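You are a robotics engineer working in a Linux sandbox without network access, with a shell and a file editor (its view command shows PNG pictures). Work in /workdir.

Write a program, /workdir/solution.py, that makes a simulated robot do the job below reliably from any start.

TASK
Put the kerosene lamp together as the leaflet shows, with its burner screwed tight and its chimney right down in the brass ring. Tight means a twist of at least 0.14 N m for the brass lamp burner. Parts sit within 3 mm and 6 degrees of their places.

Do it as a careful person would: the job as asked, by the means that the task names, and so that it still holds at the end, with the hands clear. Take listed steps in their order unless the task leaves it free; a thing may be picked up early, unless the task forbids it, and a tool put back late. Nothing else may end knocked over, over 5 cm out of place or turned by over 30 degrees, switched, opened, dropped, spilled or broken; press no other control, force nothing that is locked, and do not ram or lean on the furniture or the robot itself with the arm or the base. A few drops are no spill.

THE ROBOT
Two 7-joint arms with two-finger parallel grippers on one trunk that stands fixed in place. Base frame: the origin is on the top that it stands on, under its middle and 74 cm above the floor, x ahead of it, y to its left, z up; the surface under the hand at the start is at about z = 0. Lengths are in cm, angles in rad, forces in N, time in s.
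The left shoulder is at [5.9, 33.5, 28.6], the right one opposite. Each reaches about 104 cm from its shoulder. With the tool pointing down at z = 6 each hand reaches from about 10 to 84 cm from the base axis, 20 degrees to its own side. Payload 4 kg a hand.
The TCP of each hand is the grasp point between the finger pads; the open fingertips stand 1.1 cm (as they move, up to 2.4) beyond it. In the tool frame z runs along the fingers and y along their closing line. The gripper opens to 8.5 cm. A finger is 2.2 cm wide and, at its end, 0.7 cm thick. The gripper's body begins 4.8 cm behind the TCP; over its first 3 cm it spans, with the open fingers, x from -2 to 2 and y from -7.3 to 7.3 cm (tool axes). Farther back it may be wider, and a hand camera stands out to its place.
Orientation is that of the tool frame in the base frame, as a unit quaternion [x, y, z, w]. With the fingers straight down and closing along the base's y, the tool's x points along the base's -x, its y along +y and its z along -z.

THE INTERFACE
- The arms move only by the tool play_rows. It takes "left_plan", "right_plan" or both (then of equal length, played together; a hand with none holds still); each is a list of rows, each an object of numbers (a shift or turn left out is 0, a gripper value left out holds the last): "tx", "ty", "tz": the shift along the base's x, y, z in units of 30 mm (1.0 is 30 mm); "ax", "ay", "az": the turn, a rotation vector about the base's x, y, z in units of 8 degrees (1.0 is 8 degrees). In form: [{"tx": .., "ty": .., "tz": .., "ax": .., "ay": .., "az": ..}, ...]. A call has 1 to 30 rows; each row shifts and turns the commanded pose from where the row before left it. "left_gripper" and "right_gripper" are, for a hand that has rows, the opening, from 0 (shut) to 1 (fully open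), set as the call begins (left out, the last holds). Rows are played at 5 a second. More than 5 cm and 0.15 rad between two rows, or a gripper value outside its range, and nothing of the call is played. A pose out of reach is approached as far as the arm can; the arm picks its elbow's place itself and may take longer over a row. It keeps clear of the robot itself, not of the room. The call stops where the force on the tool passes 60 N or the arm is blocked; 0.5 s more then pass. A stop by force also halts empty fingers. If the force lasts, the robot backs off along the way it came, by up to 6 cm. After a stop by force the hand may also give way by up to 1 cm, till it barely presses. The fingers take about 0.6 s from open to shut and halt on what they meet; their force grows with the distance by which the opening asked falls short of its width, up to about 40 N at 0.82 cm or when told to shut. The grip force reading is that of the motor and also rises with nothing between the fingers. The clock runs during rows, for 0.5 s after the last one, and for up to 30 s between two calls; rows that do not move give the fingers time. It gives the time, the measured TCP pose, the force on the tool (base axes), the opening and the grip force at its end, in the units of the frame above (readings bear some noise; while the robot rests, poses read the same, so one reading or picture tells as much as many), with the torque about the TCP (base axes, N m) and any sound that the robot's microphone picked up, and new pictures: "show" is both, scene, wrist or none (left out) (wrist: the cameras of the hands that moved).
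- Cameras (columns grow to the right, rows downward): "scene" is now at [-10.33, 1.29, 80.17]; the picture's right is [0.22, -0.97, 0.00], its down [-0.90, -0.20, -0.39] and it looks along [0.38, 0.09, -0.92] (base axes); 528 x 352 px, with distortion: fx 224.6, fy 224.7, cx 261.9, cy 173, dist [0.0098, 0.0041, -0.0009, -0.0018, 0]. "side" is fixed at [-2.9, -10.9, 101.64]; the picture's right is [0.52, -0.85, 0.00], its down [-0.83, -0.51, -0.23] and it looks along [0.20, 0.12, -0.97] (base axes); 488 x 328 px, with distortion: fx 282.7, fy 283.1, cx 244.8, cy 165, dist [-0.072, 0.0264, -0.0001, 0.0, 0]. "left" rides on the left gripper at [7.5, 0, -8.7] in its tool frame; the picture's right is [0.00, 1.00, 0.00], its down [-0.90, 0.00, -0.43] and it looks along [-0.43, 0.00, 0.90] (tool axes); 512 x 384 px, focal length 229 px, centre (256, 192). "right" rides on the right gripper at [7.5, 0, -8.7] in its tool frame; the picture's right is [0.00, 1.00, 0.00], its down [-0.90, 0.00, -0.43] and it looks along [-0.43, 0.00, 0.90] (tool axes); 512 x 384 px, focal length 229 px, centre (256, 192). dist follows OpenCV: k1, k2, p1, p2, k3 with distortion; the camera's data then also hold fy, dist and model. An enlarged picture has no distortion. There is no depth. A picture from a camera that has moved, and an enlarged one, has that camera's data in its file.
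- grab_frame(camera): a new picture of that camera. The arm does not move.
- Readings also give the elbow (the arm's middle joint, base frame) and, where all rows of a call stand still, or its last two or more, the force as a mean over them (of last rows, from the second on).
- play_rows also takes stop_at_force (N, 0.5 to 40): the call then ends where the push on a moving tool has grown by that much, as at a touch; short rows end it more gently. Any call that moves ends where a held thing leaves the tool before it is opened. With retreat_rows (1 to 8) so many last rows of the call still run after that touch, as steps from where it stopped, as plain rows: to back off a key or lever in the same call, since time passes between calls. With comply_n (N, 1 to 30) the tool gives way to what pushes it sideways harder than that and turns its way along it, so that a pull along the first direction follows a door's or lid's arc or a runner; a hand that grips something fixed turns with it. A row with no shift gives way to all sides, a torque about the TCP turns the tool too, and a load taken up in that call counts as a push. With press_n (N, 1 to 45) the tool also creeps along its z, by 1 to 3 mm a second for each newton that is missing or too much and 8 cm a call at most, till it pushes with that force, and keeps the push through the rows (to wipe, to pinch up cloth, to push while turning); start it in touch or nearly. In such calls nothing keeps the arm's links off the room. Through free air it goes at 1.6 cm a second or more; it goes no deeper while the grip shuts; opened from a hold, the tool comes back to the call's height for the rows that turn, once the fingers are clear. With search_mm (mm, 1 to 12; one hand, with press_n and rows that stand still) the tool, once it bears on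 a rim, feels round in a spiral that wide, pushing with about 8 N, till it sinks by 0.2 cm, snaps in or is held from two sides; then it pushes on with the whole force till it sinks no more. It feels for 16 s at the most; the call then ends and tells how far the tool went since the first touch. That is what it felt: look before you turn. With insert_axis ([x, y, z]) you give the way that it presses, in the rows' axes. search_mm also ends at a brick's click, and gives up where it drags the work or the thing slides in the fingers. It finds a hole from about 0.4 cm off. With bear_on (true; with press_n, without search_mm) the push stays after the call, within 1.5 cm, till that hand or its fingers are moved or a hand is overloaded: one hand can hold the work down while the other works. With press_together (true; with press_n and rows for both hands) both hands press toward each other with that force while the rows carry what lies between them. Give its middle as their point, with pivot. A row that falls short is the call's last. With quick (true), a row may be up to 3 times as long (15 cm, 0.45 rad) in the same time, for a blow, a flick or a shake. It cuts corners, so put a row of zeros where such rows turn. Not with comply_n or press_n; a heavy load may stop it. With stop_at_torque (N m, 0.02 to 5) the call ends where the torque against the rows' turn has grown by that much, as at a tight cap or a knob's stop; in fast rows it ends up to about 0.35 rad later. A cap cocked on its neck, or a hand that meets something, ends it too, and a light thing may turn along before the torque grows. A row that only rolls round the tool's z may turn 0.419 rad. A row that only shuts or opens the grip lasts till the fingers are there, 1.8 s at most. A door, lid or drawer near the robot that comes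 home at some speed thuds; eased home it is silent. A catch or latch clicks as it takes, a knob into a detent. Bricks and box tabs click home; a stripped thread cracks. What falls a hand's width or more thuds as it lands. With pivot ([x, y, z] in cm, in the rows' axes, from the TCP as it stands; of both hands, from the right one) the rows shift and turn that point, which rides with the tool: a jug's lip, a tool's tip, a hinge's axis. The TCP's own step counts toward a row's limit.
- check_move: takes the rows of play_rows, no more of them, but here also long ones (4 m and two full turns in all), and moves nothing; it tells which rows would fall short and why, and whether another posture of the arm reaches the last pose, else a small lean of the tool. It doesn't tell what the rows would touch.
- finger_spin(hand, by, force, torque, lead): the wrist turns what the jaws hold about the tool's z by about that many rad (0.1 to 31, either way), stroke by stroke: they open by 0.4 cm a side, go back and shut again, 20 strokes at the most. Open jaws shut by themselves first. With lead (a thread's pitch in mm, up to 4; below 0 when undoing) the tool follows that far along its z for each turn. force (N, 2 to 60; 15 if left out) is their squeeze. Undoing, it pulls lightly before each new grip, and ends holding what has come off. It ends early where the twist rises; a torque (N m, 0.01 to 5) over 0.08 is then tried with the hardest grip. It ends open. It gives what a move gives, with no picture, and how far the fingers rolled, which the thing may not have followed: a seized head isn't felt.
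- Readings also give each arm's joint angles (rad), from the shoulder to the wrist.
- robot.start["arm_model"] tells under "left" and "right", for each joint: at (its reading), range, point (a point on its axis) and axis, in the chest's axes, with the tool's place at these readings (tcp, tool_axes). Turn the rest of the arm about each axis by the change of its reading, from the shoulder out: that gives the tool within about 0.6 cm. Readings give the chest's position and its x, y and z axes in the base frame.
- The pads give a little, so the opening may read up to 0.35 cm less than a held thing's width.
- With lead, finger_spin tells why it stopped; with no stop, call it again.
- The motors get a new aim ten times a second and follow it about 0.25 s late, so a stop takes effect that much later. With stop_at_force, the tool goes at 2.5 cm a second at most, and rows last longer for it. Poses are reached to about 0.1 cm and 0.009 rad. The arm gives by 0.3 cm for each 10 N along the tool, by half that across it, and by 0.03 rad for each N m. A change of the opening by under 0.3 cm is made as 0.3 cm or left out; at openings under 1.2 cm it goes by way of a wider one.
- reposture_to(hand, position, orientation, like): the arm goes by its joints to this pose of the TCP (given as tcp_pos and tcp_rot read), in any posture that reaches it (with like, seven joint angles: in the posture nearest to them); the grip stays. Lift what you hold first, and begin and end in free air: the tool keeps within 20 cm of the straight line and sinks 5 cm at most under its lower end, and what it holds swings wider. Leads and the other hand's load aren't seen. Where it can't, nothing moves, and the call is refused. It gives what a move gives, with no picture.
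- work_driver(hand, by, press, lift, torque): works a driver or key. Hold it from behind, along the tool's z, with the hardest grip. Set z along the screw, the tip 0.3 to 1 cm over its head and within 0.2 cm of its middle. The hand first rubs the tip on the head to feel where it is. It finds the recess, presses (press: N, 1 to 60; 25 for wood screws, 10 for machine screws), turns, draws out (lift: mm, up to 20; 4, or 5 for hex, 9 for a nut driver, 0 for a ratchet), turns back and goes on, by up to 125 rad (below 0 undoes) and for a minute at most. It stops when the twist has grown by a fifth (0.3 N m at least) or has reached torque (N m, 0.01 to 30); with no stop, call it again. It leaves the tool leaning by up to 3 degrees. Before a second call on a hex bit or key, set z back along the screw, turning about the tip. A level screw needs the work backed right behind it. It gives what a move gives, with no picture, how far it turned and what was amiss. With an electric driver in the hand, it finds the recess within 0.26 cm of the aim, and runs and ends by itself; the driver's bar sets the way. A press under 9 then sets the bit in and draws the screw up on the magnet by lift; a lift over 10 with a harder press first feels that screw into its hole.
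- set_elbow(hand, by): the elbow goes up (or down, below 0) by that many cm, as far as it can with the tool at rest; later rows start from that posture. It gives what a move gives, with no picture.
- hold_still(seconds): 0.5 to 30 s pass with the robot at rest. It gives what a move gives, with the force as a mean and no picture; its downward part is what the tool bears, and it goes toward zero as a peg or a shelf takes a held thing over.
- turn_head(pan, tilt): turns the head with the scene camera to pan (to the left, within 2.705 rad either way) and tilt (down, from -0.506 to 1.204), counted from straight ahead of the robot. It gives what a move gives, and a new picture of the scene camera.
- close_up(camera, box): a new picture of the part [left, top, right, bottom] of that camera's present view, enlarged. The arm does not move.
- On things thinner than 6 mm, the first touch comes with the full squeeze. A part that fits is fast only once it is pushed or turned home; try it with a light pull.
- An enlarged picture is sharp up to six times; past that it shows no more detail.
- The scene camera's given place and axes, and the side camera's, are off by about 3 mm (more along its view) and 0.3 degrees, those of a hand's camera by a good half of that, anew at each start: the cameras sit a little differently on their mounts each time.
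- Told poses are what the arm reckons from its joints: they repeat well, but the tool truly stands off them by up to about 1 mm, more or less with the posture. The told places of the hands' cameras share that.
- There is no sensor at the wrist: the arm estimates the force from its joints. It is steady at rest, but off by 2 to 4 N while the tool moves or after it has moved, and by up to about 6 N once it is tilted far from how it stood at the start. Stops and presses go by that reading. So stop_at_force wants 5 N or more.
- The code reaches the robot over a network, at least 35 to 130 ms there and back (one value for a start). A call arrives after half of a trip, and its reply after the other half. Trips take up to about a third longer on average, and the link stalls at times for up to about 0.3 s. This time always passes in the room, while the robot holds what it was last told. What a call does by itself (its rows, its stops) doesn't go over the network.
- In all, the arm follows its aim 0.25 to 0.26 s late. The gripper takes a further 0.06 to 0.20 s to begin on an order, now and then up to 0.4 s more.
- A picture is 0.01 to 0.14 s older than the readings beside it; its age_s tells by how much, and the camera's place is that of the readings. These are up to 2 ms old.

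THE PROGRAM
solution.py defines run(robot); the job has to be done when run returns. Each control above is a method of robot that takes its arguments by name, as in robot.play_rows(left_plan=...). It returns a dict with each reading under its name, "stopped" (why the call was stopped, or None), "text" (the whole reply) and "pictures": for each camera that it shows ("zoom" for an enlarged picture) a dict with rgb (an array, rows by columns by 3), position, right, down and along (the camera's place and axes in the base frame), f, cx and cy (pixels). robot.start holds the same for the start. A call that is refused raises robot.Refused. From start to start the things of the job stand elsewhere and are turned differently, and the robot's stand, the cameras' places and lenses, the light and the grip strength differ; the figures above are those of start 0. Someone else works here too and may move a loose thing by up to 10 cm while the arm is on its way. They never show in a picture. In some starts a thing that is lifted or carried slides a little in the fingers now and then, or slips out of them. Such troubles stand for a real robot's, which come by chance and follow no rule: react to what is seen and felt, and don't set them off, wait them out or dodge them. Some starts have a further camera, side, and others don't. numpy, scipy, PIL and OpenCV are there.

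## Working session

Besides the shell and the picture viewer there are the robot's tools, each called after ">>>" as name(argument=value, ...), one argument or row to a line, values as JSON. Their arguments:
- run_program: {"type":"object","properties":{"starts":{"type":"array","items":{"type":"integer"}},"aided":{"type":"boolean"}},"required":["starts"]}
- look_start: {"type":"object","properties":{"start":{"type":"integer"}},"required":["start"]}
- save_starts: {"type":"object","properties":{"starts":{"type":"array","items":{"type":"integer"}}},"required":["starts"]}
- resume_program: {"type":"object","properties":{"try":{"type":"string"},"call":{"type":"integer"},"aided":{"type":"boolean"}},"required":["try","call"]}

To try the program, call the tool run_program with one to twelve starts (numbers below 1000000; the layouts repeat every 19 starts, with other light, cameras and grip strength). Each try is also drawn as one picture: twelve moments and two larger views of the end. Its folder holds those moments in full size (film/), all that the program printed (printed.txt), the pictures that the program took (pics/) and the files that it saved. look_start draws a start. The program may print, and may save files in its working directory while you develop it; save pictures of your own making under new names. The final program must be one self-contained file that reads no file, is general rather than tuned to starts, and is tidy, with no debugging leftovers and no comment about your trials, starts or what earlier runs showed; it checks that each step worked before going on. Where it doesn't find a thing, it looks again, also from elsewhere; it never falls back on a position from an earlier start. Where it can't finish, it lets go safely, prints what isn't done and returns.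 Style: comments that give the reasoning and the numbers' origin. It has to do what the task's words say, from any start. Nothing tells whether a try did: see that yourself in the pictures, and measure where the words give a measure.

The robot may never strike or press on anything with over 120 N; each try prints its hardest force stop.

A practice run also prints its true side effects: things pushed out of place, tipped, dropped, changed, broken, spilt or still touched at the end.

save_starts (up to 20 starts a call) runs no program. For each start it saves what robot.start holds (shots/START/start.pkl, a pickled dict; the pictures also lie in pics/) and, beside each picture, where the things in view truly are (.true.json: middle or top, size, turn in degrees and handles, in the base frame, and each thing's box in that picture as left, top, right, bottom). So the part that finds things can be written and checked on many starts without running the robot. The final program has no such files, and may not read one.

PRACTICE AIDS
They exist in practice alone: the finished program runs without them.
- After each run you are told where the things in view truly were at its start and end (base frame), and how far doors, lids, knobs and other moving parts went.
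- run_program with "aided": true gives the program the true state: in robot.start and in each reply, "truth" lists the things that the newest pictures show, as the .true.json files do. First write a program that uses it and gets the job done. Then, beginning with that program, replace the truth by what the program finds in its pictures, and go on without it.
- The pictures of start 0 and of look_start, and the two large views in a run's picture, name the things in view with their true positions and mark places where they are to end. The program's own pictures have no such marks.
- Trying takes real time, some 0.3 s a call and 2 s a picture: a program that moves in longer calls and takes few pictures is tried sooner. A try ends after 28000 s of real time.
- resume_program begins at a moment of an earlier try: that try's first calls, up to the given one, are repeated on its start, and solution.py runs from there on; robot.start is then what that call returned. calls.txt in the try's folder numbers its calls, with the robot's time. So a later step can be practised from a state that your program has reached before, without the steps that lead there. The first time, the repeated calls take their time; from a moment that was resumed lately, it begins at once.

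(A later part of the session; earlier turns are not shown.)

```bash
cd /workdir; cat dev/p3a_fit.py
```

```text
# ---------------------------------------------------------------- fitting shapes to pictures

@dataclass
class Camera:
    """A pinhole camera; the rows of axes are the picture's right, down and along."""
    origin: np.ndarray
    axes: np.ndarray
    f: float
    centre: np.ndarray
    size: np.ndarray

    @staticmethod
    def of(picture, shrink=1.0):
        return Camera(np.array(picture["position"], float),
                      np.array([picture["right"], picture["down"], picture["along"]], float), picture["f"] * shrink,
                      np.array([picture["cx"], picture["cy"]]) * shrink - 0.5,
                      np.round(np.array(picture["rgb"].shape[1::-1]) * shrink).astype(int))

    def project(self, points):
        local = (points - self.origin) @ self.axes.T
        return self.centre + self.f * local[..., :2] / np.maximum(local[..., 2:], 0.1)

    def rays(self, pixels):
        flat = (pixels - self.centre) / self.f
        return np.concatenate([flat, np.ones_like(flat[..., :1])], -1) @ self.axes

    def at_height(self, pixels, height):
        rays = self.rays(pixels)
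        return self.origin + rays * (height - self.origin[2]) / np.minimum(rays[..., 2:], -0.01)

    def put(self, pose, height, pixel):
        """The pose, shifted level until the point at this height on its axis shows at the pixel."""
        point = pose.at(height)
        return Pose(pose.foot + self.at_height(pixel, point[2]) - point, pose.axis)

    def scale(self, point):
        """Pixels to a cm at this point."""
        return self.f / max((point - self.origin) @ self.axes[2], 1.0)

    def shows(self, pixels):
        return ((pixels >= 2) & (pixels < self.size - 3)).all(-1)


class View(Camera):
    """An enlarged picture, which has no distortion, with its edges."""

    def __init__(self, picture, shrink=1.0):
        super().__init__(**vars(Camera.of(picture, shrink)))
        self.picture = picture
        self.rgb = cv2.resize(picture["rgb"].astype(np.float32), None, fx=shrink, fy=shrink,
                              interpolation=cv2.INTER_AREA)
        # Square roots even out the grain, and give an edge in the shade nearly its full worth.
        smooth = cv2.GaussianBlur(np.sqrt(self.rgb + 4), (0, 0), max(1.2 * shrink, 0.8))
        dx, dy = (cv2.Sobel(smooth, -1, *order, scale=1 / 8) for order in ((1, 0), (0, 1)))
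        xx, xy, yy = (dx * dx).sum(2), (dx * dy).sum(2), (dy * dy).sum(2)
        self.tensor = np.dstack([xx, xy, yy])
        # For each of 8 directions, how surely an edge runs through each pixel, from 0 to 1.
        # An edge counts as it stands out from the grain and from the clutter round it.
        whole = np.sqrt(xx + yy) + 1e-6
        worth = np.minimum(whole / (cv2.GaussianBlur(whole, (0, 0), 2.5) + 2 * np.median(whole) + 0.02), 1)
        self.edges = [worth * ((xx * np.cos(a) ** 2 + xy * np.sin(2 * a) + yy * np.sin(a) ** 2) / whole ** 2) ** 3
                      for a in np.arange(8, dtype=np.float32) * np.pi / 8]

    def coarse(self, point):
        """The same picture at 10 pixels to a cm, where a rough guess at a pose still fits."""
        return View(self.picture, min(10 / self.scale(point), 1.0))

    def trace(self, points, tangents):
        """The pixels of points on edges, and the unit normals of those edges in the picture."""
        pixels = self.project(points)
        along = unit(self.project(points + 0.01 * tangents) - pixels)
        return pixels, along[:, ::-1] * [1, -1]

    def nearest_edges(self, pixels, normals, reach):
        """How far along each normal the best edge lies, in pixels, and how sure it is, from 0 to 1."""
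        steps = np.arange(-np.ceil(reach) - 1, np.ceil(reach) + 2)
        lines = (pixels[:, None] + steps[:, None] * normals[:, None]).astype(np.float32)
        xx, xy, yy = np.moveaxis(cv2.remap(self.tensor, lines, None, cv2.INTER_LINEAR), -1, 0)
        x, y = normals[:, :1], normals[:, 1:]
        across, whole = np.sqrt(np.maximum(xx * x * x + 2 * xy * x * y + yy * y * y, 0)), np.sqrt(xx + yy) + 1e-6
        before, at, after = across[:, :-2], across[:, 1:-1], across[:, 2:]
        # The grain has gradients of about 0.05; an edge has to be a peak, and run the right way.
        sure = at ** 2 / (at ** 2 + 0.12 ** 2) * (at / whole[:, 1:-1]) ** 6 * ((at >= before) & (at > after))
        pick = np.arange(len(pixels)), (sure * np.exp(-(steps[1:-1] / reach) ** 2)).argmax(1)
        between = 0.5 * (before - after)[pick] / np.minimum((before - 2 * at + after)[pick], -1e-6)
        return steps[1:-1][pick[1]] + np.clip(between, -0.5, 0.5), sure[pick] * self.shows(pixels)


class Shape:
    """A part as the circles and outlines that a camera can see of it."""
    CELL = 0.02

    def __init__(self, part, height=0.0, stack=()):
        """The part's foot is at this height; stack holds pairs of a part that may hide it, and its height."""
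        corners, shown = part.profile[:, :2] + [0, height], part.profile[:, 2] > 0
        self.circles = corners[shown]
        self.walls = [corners[i:i + 2] for i in np.nonzero(shown[:-1] | shown[1:])[0]
                      if corners[i + 1, 1] > corners[i, 1] + 0.25]
        self.radius, self.middle = self.circles[:, 0].max(), self.circles[:, 1].mean()
        section = np.zeros((1300, 260), np.uint8)
        for each, z in [(part, height), *stack]:
            cv2.fillPoly(section, [np.round((each.profile[:, :2] + [0, z + 0.1]) / self.CELL).astype(np.int32)], 1)
        self.section = cv2.erode(section, np.ones((5, 5)))  # so that an edge doesn't hide itself

    def edges(self, eye, pose, spacing):
        """Points on the edges that are in sight of eye, and their tangents."""
        height = (eye - pose.foot) @ pose.axis
        out = eye - pose.at(height) + 1e-4 * np.cross(pose.axis, [0.6, 0.8, 0.1])
        frame, away = np.array([unit(out), np.cross(pose.axis, unit(out)), pose.axis]), np.linalg.norm(out)
        rows = []  # radius, angle and height; the tangent outward, round and up
        for r, z in self.circles:
            count = int(2 * np.pi * r / spacing) + 4
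            rows += [(r, (i + 0.5) * 2 * np.pi / count, z, 0, 1, 0) for i in range(count)]
        for (r, z), high in self.walls:
            dr, dz = high - (r, z)
            cosine = (r + dr / dz * (height - z)) / away  # where the line of sight grazes the wall
            if abs(cosine) < 0.98:
                count = int(np.hypot(dr, dz) * away / np.hypot(away, height - z) / spacing) + 1
                rows += [(r + s * dr, side * np.arccos(cosine), z + s * dz, dr, 0, dz)
                         for s in np.arange(0.5, count) / count for side in (-1, 1)]
        r, angle, z, dr, around, dz = np.array(rows).T
        cos, sin = np.cos(angle), np.sin(angle)
        points, tangents = np.c_[r * cos, r * sin, z], np.c_[dr * cos - around * sin, dr * sin + around * cos, dz]
        path = points[:, None] + unit([away, 0, height] - points)[:, None] * np.linspace(0.22, 2.8, 56)[:, None] ** 2
        cells = np.stack([path[..., 2] + 0.1, np.hypot(path[..., 0], path[..., 1])], -1) / self.CELL
        row, column = np.moveaxis(np.clip(cells.astype(int), 0, np.subtract(self.section.shape, 1)), -1, 0)
        seen = ~self.section[row, column].any(1)
        seen[seen.argmax()] = True  # never none at all
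        return pose.foot + points[seen] @ frame, unit(tangents[seen]) @ frame


def slide(view, shape, guess, reach):
    """Slide the shape's edges over the picture, by up to reach cm; the best pose at the same height."""
    scale = view.scale(guess.at(shape.middle))
    points, tangents = shape.edges(view.origin, guess, 4 / scale)
    pixels, normals = view.trace(points, tangents)
    span = int(reach * scale) + 1
    votes = np.zeros((2 * span + 1, 2 * span + 1), np.float32)
    directions = np.round(np.arctan2(normals[:, 1], normals[:, 0]) * 8 / np.pi).astype(int) % 8
    for (u, v), direction in zip((np.round(pixels).astype(int) - span).tolist(), directions):
        window = view.edges[direction][max(v, 0):max(v + 2 * span + 1, 0), max(u, 0):max(u + 2 * span + 1, 0)]
        votes[max(-v, 0):, max(-u, 0):][:window.shape[0], :window.shape[1]] += window
    _, best, _, shift = cv2.minMaxLoc(votes)
    middle = points.mean(0)
    moved = view.at_height(view.project(middle) + shift - span, middle[2]) - middle
    return Pose(guess.foot + moved, guess.axis, best / len(points))


def refine(view, shape, pose, rise, tilt):
    """Draw the shape onto the picture's edges; rise and tilt say how far it may be off in those."""
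    scale = view.scale(pose.at(shape.middle))
    slack, off = np.array([9, 9, rise, tilt, tilt, tilt]), np.zeros(6)
    for reach in (0.14, 0.11, 0.08, 0.06, 0.05, 0.04, 0.04, 0.04):
        reach = max(reach * scale, 2.0)
        points, tangents = shape.edges(view.origin, pose, 5 / scale)
        pixels, normals = view.trace(points, tangents)
        miss, sure = view.nearest_edges(pixels, normals, reach)
        middle = points.mean(0)
        # How each edge moves along its normal with a shift, and with a turn about the middle.
        sway = np.stack([((view.project(points + 0.01 * e) - pixels) * normals).sum(1) * 100 for e in np.eye(3)], 1)
        sway = np.c_[sway, np.cross(points - middle, sway)]
        step = np.zeros(6)
        for _ in range(4):
            # Neighbouring points err together, so all of them count as about 30 of 0.01 cm each.
            weight = sure / (1 + ((miss - sway @ step) / (0.4 * reach)) ** 2) ** 2
            weight *= 30 / len(points) / (0.01 * scale + 0.3) ** 2
            step = np.linalg.solve((sway.T * weight) @ sway + np.diag(slack ** -2.0),
                                   (sway.T * weight) @ miss - off / slack ** 2)
        turning = Rotation.from_rotvec(step[3:]).as_matrix()
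        pose, off = Pose(middle + turning @ (pose.foot - middle) + step[:3], turning @ pose.axis), off + step
    pose.score = (sure / (1 + ((miss - sway @ step) / (0.6 * reach)) ** 4)).mean()
    return pose


def best_first(poses):
    return sorted(poses, key=lambda pose: -pose.score)


def fit(view, shape, guess, reach, rise, tilt):
    """The best pose within reach cm of the guess, across the line of sight."""
    sight = guess.at(shape.middle) - view.origin
    # A thin rim has two edges, and a shape of slightly the wrong size settles on the wrong one.
    # So start from several depths, each 0.07 cm larger in radius than the next.
    step = sight * 0.07 / shape.radius
    count = int(1.5 * rise / np.linalg.norm(step) + 0.5)
    starts = [slide(view, shape, Pose(guess.foot + step * i, guess.axis), reach) for i in range(-count, count + 1)]
    return best_first(refine(view, shape, start, rise, tilt) for start in best_first(starts)[:3])[0]


def identify(view, shape, guesses, reach, rise):
    """Of several ways that a shape may lie, the one that fits best."""
    coarse = view.coarse(guesses[0].at(shape.middle))
    rough = best_first(slide(coarse, shape, guess, reach) for guess in guesses)[:8]
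    rough = best_first(refine(coarse, shape, pose, rise, 0.15) for pose in rough)[:5]
    return best_first(fit(view, shape, pose, 0.3, rise, 0.1) for pose in rough)[0]


def search(view, shape, heights, mask):
    """Likely poses of a shape that stands at one of the heights, going by the edges within a mask."""
    view, found = copy(view), []
    view.edges = [edges * mask for edges in view.edges]
    # The shape looks much the same over 8 degrees of view, so slide it within cells of that size.
    columns, rows = (np.linspace(0, n, int(n / (0.14 * view.f)) + 2).astype(int) for n in view.size)
    for left, right in zip(columns, columns[1:]):
        for top, bottom in zip(rows, rows[1:]):
            pixel = np.array([left + right, top + bottom]) / 2
            guesses = [view.put(Pose(UP * height, UP), shape.middle, pixel) for height in heights]
            scale = view.scale(guesses[0].at(shape.middle))
            # Under 5 pixels to a cm is too coarse, and under 1 cm2 of mask too little.
            if scale > 5 and mask[top:bottom, left:right].sum() > scale ** 2:
                found += [slide(view, shape, guess, 0.077 * view.f / scale) for guess in guesses]
    return found


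# ---------------------------------------------------------------- parts that lie any way

# Mean hues, as log(red / green) and log(green / blue); cameras and light shift them by under 0.08.
HUES = {"table": (-0.25, -0.21), "pale": (-0.04, 0.0), "wood": (0.26, 0.34), "green": (-0.45, 0.3),
        "brass": (0.25, 0.8)}


def centroid(mask):
    moments = cv2.moments(mask.astype(np.uint8), True)
    return np.array([moments["m10"], moments["m01"]]) / max(moments["m00"], 1)


def overlap(a, b):
    return np.count_nonzero(a & b) / max(np.count_nonzero(a | b), 1)


def patches(view, part, free):
    """Masks of the patches, among the free pixels, that have a part's colours and about its size."""
    smooth = cv2.GaussianBlur(view.rgb, (0, 0), 0.8) + 8
    hue, grey = -np.diff(np.log(smooth), axis=2), smooth.mean(2)
    names = np.array(list(HUES))[np.linalg.norm(hue[..., None, :] - list(HUES.values()), axis=-1).argmin(-1)]
    # Deep shadows and the fingers have no colour either, but they are dark.
    coloured = np.isin(names, part.hues) & ((names != "pale") | (grey > 0.6 * np.median(grey)))
    coloured = ndimage.binary_closing(ndimage.binary_opening(coloured, np.ones((3, 3))), iterations=2)
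    labels, count = ndimage.label(ndimage.binary_fill_holes(coloured & free))
    for patch in (labels == label for label in range(1, count + 1)):
        area = patch.sum() / view.scale(view.at_height(centroid(patch), 1.5)) ** 2
        # If the colour goes on beyond much of its rim, it is only the fringe of something known.
        if (0.5 < area / part.radius / max(part.height, 2 * part.radius) < 3
                and coloured[ndimage.binary_dilation(patch) & ~patch].mean() < 0.25):
            yield patch


def silhouette(view, part, pose):
    r, z, _ = part.profile.T
    circle = np.c_[np.cos(YAWS), np.sin(YAWS), 0 * YAWS] @ righting(pose.axis)
    pixels = view.project(pose.at(z[:, None, None]) + r[:, None, None] * circle)
    mask = np.zeros(view.size[::-1], np.uint8)
    for band in np.round(8 * np.concatenate([pixels[:-1], pixels[1:]], axis=1)).astype(np.int32):
        cv2.fillConvexPoly(mask, cv2.convexHull(band), 1, shift=3)
    return mask.view(bool)


def merit(view, part, patch, pose):
    """The pose, scored by both its edges and how it covers the patch."""
    score = (pose.score + overlap(silhouette(view, part, pose), patch)) / 2
    if pose.bottom(part) < 1.5:  # one picture hardly tells a tilt toward the camera, but few are likely
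        score -= 0.08 * min(np.abs(pose.tilt() - part.tilts).min() / 0.25, 1.0)
    # Standing, steel and glass show the table's own hue, and only their edges tell.
    return replace(pose, score=max(score, pose.score * (pose.tilt() < 0.14)))


def lay(view, part, patch, floors):
    """The eight likeliest ways for a part that shows as this patch to rest at one of these heights."""
    shape, middle, poses, chosen = Shape(part), centroid(patch), [], []
    for i in range(600):  # a sunflower's spiral spreads the directions evenly, 8 degrees apart
        axis = (turn(UP, 2.39996 * i) @ turn([0, 1, 0], np.arccos(1 - (i + 0.5) / 300)))[:, 2]
        for floor in floors:
            pose = view.put(Pose(UP * (floor - Pose(0 * UP, axis).bottom(part)), axis), part.height / 2, middle)
            pose = view.put(pose, part.height / 2, 2 * middle - centroid(silhouette(view, part, pose)))
            poses.append(merit(view, part, patch, pose))
    for pose in best_first(merit(view, part, patch, slide(view, shape, pose, 0.4)) for pose in best_first(poses)[:200]):
        if len(chosen) < 8 and all(pose.axis @ old.axis < 0.97 or abs(pose.foot - old.foot)[2] > 2 for old in chosen):
            chosen.append(pose)
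    return chosen
```

```bash
cd /workdir; cat dev/p3b_eyes.py
```

```text
# ---------------------------------------------------------------- looking

SURE = 0.42                  # a part that is there bears out 0.5 to 0.9 of its edges, clutter under 0.4
CERTAIN = 0.55               # good enough to look no further
# Large and distinct parts are sought first, so that small shapes aren't fitted to their details.
SOUGHT = (BASE, RING, CHIMNEY, DOME, BURNER, WICK)
IN_FRONT = np.mgrid[10:34:2, -24:25:2, 0:1].reshape(3, -1).T  # places that are mostly bare table


def table_mask(view, bare=None):
    """The pixels that have the hue which the table has in most of the mask bare, or in front."""
    hue = np.log(cv2.GaussianBlur(view.rgb, (0, 0), 0.8) + 8)
    hue -= hue.mean(2, keepdims=True)
    table = np.median(hue[tuple(view.project(IN_FRONT).astype(int).T[::-1]) if bare is None else bare], axis=0)
    return np.linalg.norm(hue - table, axis=2) < 0.4 * np.linalg.norm(table)


def things(view, free):
    """A mask of the free pixels at and round whatever isn't bare table."""
    if not free.any():
        return free
    # The steel dome mirrors the table's hue, but is lighter or darker than what is round it.
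    grey = view.rgb.mean(2).astype(np.uint8)
    mask = ~table_mask(view, free) | (np.abs(np.log((grey + 8.0) / (cv2.medianBlur(grey, 51) + 8.0))) > 0.2)
    # The joints between the table's planks are too thin to stay.
    return cv2.dilate(cv2.morphologyEx(np.uint8(mask & free), cv2.MORPH_OPEN, np.ones((3, 3))), np.ones((9, 9)))


def table_outline(view):
    mask = cv2.morphologyEx(table_mask(view).astype(np.uint8), cv2.MORPH_OPEN, np.ones((5, 5)))
    _, labels, stats, _ = cv2.connectedComponentsWithStats(mask)
    areas = stats[:, cv2.CC_STAT_AREA] * (np.arange(len(stats)) > 0)
    if areas.max() < 0.05 * mask.size:
        raise Trouble("the table can't be made out")
    # The arms may cut the table into several patches.
    pixels = np.argwhere((areas > 0.03 * areas.max())[labels])[:, ::-1]
    return cv2.convexHull(view.at_height(pixels, 0.0)[:, :2].astype(np.float32))


def leaflet_pose(view):
    """The pose at which the board's border has table just outside it and none inside, or None."""
    mask = cv2.GaussianBlur(table_mask(view).astype(np.float32), (0, 0), 1.0)

    def border(inset):
        """Points along the lower edge, and up both sides as far as table lies behind them."""
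        across = np.r_[np.linspace(-19, 19, 16), np.repeat([-1, 1], 6) * (LEAFLET[0] - inset)]
        up = np.r_[[inset] * 16, np.tile(np.linspace(2, 13, 6), 2)]
        return np.c_[up * np.sin(LEAFLET_LEAN), across, up * np.cos(LEAFLET_LEAN)]

    def best(poses, inset):
        points = np.r_[border(-inset), border(inset)] @ np.swapaxes(turn(UP, poses[:, 2]), 1, 2)
        u, v = np.moveaxis(view.project(points + poses[:, None] * [1, 1, 0]), -1, 0)
        around, within = np.split(ndimage.map_coordinates(mask, [v, u], order=1), 2, axis=1)
        scores = (around * (1 - within)).mean(1)
        return poses[scores.argmax()], scores.max()

    pose, _ = best(np.mgrid[12:76:2.0, -60:61:2.0, -1.4:1.41:0.1].reshape(3, -1).T, 2.0)
    pose, score = best(pose + np.mgrid[-3:3.1:0.4, -3:3.1:0.4, -0.14:0.15:0.02].reshape(3, -1).T, 0.7)
    return pose if score > 0.4 else None


class Eyes:
    """Finds and measures things, and keeps the world up to date."""

    def __init__(self, body, world):
        self.body, self.world = body, world
        self.mounts = {}         # each hand's camera, in its tool frame
        for hand in HANDS:
            camera, (tcp, axes) = Camera.of(body.robot.start["pictures"][hand]), body.pose(hand)
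            self.mounts[hand] = replace(camera, origin=(camera.origin - tcp) @ axes, axes=camera.axes @ axes)
        # A camera sits up to 0.4 cm off its told place. What it sees of things at known heights
        # shows by how much; this is kept in the tool frame, with the number of such looks.
        self.error = {hand: np.zeros(3) for hand in HANDS}
        self.looks = dict.fromkeys(HANDS, 0)
        # Tilted fully down, the head sees the whole table.
        self.head = Camera.of(body.call("turn_head", pan=0.0, tilt=1.2)["pictures"]["scene"])
        self.touched = set()     # parts that may lie any way

    def camera(self, name):
        if name == "scene":
            return self.head
        mount, (tcp, axes) = self.mounts[name], self.body.pose(name)
        return replace(mount, origin=tcp + axes @ mount.origin, axes=mount.axes @ axes.T)

    def picture(self, name, corner, size):
        box = np.round([*corner, *(corner + size)]).astype(int).tolist()
        picture = self.body.call("close_up", camera=name, box=box)["pictures"]["zoom"]
        error = self.body.pose(name)[1] @ self.error[name] if name in HANDS else np.zeros(3)
        return View({**picture, "position": picture["position"] - error})

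    def zoom(self, name, point, half):
        """A picture that shows half cm round the point, enlarged up to six times."""
        camera = self.camera(name)
        size = camera.size * np.clip(2 * half * camera.scale(point) / camera.size[1], 1 / 6, 1)
        return self.picture(name, np.clip(camera.project(point) - size / 2, 0, camera.size - size), size)

    def tiles(self, name):
        """Overlapping pictures of the table within reach, at about 8 pixels to a cm."""
        camera = self.camera(name)
        ground = np.mgrid[-10:71:5, -80:81:5, 0:1].reshape(3, -1).T
        pixels = camera.project(ground[[self.world.over_table(place) > 0 for place in ground]])
        pixels, size = pixels[camera.shows(pixels)], camera.size / np.ceil(8 * camera.origin[2] / camera.f - 0.2)
        if not len(pixels):
            return []
        low = np.clip(pixels.min(0) - 10, 0, camera.size - size)
        high = np.clip(pixels.max(0) + 10 - size, low, camera.size - size)
        columns, rows = (np.linspace(a, b, int(np.ceil((b - a) / (0.85 * n))) + 1) for a, b, n in zip(low, high, size))
        return [self.picture(name, np.array([u, v]), size) for u in columns for v in rows]

    def room(self):
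        """Find the table's edges and the leaflet."""
        view = self.picture("scene", np.zeros(2), self.head.size)
        self.world.table, leaflet = table_outline(view), leaflet_pose(view)
        if leaflet is not None:
            self.world.leaflet = leaflet

    def shape(self, part, over=()):
        """The lamp is known by its widest brass part; over are further parts that may hide that."""
        if part is not BASE:
            return Shape(part)
        widest = max(self.world.fitted.items(), key=lambda fitted: fitted[0].radius, default=(BASE, 0.0))
        return Shape(*widest, [*self.world.stack(), *over])

    def examine(self, name, part, guess):
        """Fit a part to an enlarged picture of the place where it is thought to be."""
        shape, touched = self.shape(part), part in self.touched
        middle = guess.at(shape.middle if part is BASE else 0.6 * part.height)
        view = self.zoom(name, middle, shape.radius + (1.5 if part is BASE else 0.3 * part.height + 1.3 + 1.5 * touched))
        # A wick stands loosely in its hole; the others stand true.
        seen = fit(view, shape, guess, 1.4, 0.3, 0.05 if part is WICK or touched else 0.005)
        if touched:
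            return self.fallen(view, part, middle, seen)
        return seen if part is WICK else Pose(seen.at(shape.middle) - UP * shape.middle, UP, seen.score)

    def fallen(self, view, part, middle, expected):
        """The pose of a part that lies any way near this middle; expected is a first fit of it."""
        shape, coarse, holder = Shape(part), view.coarse(middle), self.world.holder
        patch = min(patches(coarse, part, self.free(coarse, part)), default=None,
                    key=lambda patch: np.linalg.norm(centroid(patch) - coarse.project(middle)))
        pixel = coarse.project(middle) if patch is None else centroid(patch)
        on_holder = holder is not None and to_holder(coarse.at_height(pixel, 4.0) * [1, 1, 0], holder) < 0.5
        standing = [coarse.put(Pose(UP * z, UP), 0.6 * part.height, pixel) for z in {0.0, part.rest * on_holder}]
        poses = [expected] + [fit(view, shape, guess, 2.0, 0.2, 0.05) for guess in standing]
        if patch is not None:
            poses += [refine(view, shape, refine(coarse, shape, guess, 0.2, 0.15), 0.2, 0.1)
                      for guess in lay(coarse, part, patch, [0.0, HOLDER[2] - 0.2] if on_holder else [0.0])]
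            poses = [merit(coarse, part, patch, pose) for pose in poses]
        return max(poses, key=lambda pose: pose.score + 0.02 * (pose is poses[0]) + 0.1 * min(pose.bottom(part), 0))

    def record(self, part, pose):
        """Note a loose part's pose; a wick that is still in the holder places that too."""
        world = self.world
        if part not in self.touched:
            pose.foot[2] = part.rest
        elif abs(pose.bottom(part)) < 0.6:
            pose.foot[2] -= pose.bottom(part)
        world.pose[part] = pose
        world.lost.pop(part, None)
        if part is WICK and WICK not in self.touched:
            if BURNER in world.pose and BURNER not in self.touched:
                way = np.arctan2(*(pose.foot - world.pose[BURNER].foot)[1::-1])
            else:
                way = 0.0 if world.holder is None else world.holder[2]
            world.holder = np.append(pose.foot[:2] - HOLES / 2 * turn(UP, way)[:2, 0], way)

    def free(self, view, part):
        """A mask of the pixels that show the table, or something on it that may be this part."""
        world, step = self.world, 8
        pixels = np.moveaxis(np.mgrid[step // 2:view.size[1] - 1:step, step // 2:view.size[0] - 1:step][::-1], 0, -1)
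        ground = view.at_height(pixels, 0.0)
        sight = unit(ground - view.origin)
        rays = ground[..., None, :] - sight[..., None, :] * np.arange(0, 36, 1.5)[:, None]
        free = world.distance(rays, (part, HOLDER, HANDLE, *world.lost)).min(-1) > 0.2
        free &= np.apply_along_axis(world.over_table, -1, view.at_height(pixels, 2.0)) > 0
        for hand in HANDS:
            centres, radii = self.body.whole_arm(hand, self.body.joints(hand))
            radii = np.minimum(radii, 3.0)  # only the arm's core is sure to be in the way
            ahead = sight @ (centres - view.origin).T
            free &= ((ahead < radii) | (((centres - view.origin) ** 2).sum(1) - ahead ** 2 > radii ** 2)).all(-1)
        return cv2.resize(free.astype(np.uint8), view.size.tolist()) > 0

    def candidates(self, views, part):
        """The likeliest places of a part in these pictures, as standing poses, no two at one place."""
        world, shape, touched, found, chosen = self.world, self.shape(part), part in self.touched, [], []
        for view in views:
            free = self.free(view, part)
            found += search(view, shape, {part.rest, part.rest * (not touched)}, things(view, free))
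            for patch in patches(view, part, free) if touched else ():
                place = view.at_height(centroid(patch), 1.5)
                away = np.linalg.norm(place - world.lost[part].foot) if part in world.lost else 0.0
                found.append(Pose(place - UP * 0.6 * part.height, UP, 0.4 + 0.3 * np.exp(-away / 20)))
        if part is WICK and BURNER in world.pose and BURNER not in self.touched:
            burner = world.pose[BURNER].foot
            found = [pose for pose in found if abs(np.linalg.norm((pose.foot - burner)[:2]) - HOLES) < 1.5]
        for pose in best_first(found):
            if all(np.linalg.norm(pose.at(shape.middle) - old.at(shape.middle)) > 2.5 for old in chosen):
                chosen.append(pose)
        return [pose for pose in chosen[:4 + 2 * touched] if pose.score > 0.3]

    def find(self, parts, cameras):
        """Seek the parts with one camera after another; returns those that are still missing."""
        for name in cameras:
            views = None
            for part in (part for part in parts if part not in self.world.pose):
                camera, old = self.camera(name), self.world.lost.get(part)
                in_view = old and camera.shows(camera.project(old.at(part.height / 2)))
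                seen = [self.examine(name, part, old)] if in_view else []
                if not seen or seen[0].score < CERTAIN:
                    views = self.tiles(name) if views is None else views
                    for guess in self.candidates(views, part):
                        if not any(pose.score > CERTAIN for pose in seen):
                            seen.append(self.examine(name, part, guess))
                if seen and best_first(seen)[0].score > SURE + 0.04 * (part in self.touched):
                    self.record(part, best_first(seen)[0])
        return [part for part in parts if part not in self.world.pose]

    def confirm(self, hand, part):
        """Measure a loose part, or the lamp, from close by."""
        world, old = self.world, self.world.pose[part]
        seen = self.examine(hand, part, old)
        if seen.score < SURE:
            world.lose(part)
            if part is BURNER and WICK not in self.touched:  # the holder may have gone with it
                world.lose(WICK)
            raise Trouble(f"the {part.name} isn't where it was")
        if part not in self.touched:
            self.looks[hand] += 1
            self.error[hand] += self.body.pose(hand)[1][2] * (seen.foot[2] - part.rest) / self.looks[hand]
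        self.record(part, seen)
        if seen.axis @ old.axis < 0.9 or np.linalg.norm(seen.at(part.height / 2) - old.at(part.height / 2)) > 2.2:
            raise Trouble(f"the {part.name} lies differently than it seemed")

    def held(self, load):
        """The pose of a part between the fingers."""
        hand, part = load.hand, load.part
        shape, guess = self.shape(part), load.pose(*self.body.pose(hand))
        view = self.zoom(hand, guess.at(0.6 * part.height), part.radius + 0.25 * part.height + 1.0)
        seen = fit(view, shape, guess, 0.7, 0.3, 0.04)
        if seen.score < 0.62:  # it may have slid, or swung about the closing line
            band, closing = guess.at(load.grip.tips + BITE), self.body.pose(hand)[1][:, 1]
            guesses = [Pose(band + depth * unit(band - view.origin) + swing @ (guess.foot - band), swing @ guess.axis)
                       for depth in np.arange(-1.8, 1.9, 0.6) for swing in turn(closing, np.arange(-0.6, 0.61, 0.06))]
            seen = best_first([seen, identify(view, shape, guesses, 2.0, 0.4)])[0]
        return seen

    def on_lamp(self, hand, shape):
        """A shape that belongs on the lamp's axis, fitted to a picture; and that picture."""
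        lamp = self.world.pose[BASE]
        view = self.zoom(hand, lamp.at(shape.middle), shape.radius + 2.5)
        return fit(view, shape, lamp, 0.6, 0.3, 0.03), view

    def lamp_under(self, hand, part, height):
        """Whether the lamp is under a part that is held at this height; the fingers hide much of it."""
        return self.on_lamp(hand, self.shape(BASE, [(part, height)]))[0].score > 0.33

    def seated(self, hand, part):
        """Whether a part that was let go sits on its seat; if not, notes how it lies instead."""
        world, shape = self.world, Shape(part, part.seat, self.world.stack())
        lamp, (seen, view) = world.pose[BASE], self.on_lamp(hand, shape)

        def sits(pose):
            # A part that is caught on a rim stands 0.6 cm high or more, or leans by over 0.1 rad.
            off = pose.at(shape.middle) - lamp.at(shape.middle)
            return pose.score > SURE and abs(off[2]) < 0.4 and np.hypot(*off[:2]) < 0.7 and pose.tilt() < 0.07

        if not sits(seen) or seen.score < 0.6:
            axes = [UP] + [unit(axis) for tilt in (0.12, 0.25) for axis in turn(UP, YAWS[::2]) @ [tilt, 0, 1]]
            guesses = [Pose(lamp.at(part.seat + up) - axis * part.seat, axis) for up in (0, 0.7, 1.4) for axis in axes]
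            seen = best_first([seen, identify(view, shape, guesses, 1.5, 0.4)])[0]
        if sits(seen):
            world.lost.pop(part, None)
            return True
        self.record(part, Pose(seen.at(part.seat), seen.axis))
        if seen.score < 0.58:  # with this many poses to choose from, the lamp's own edges bear out 0.55
            world.lose(part)
        return False
```

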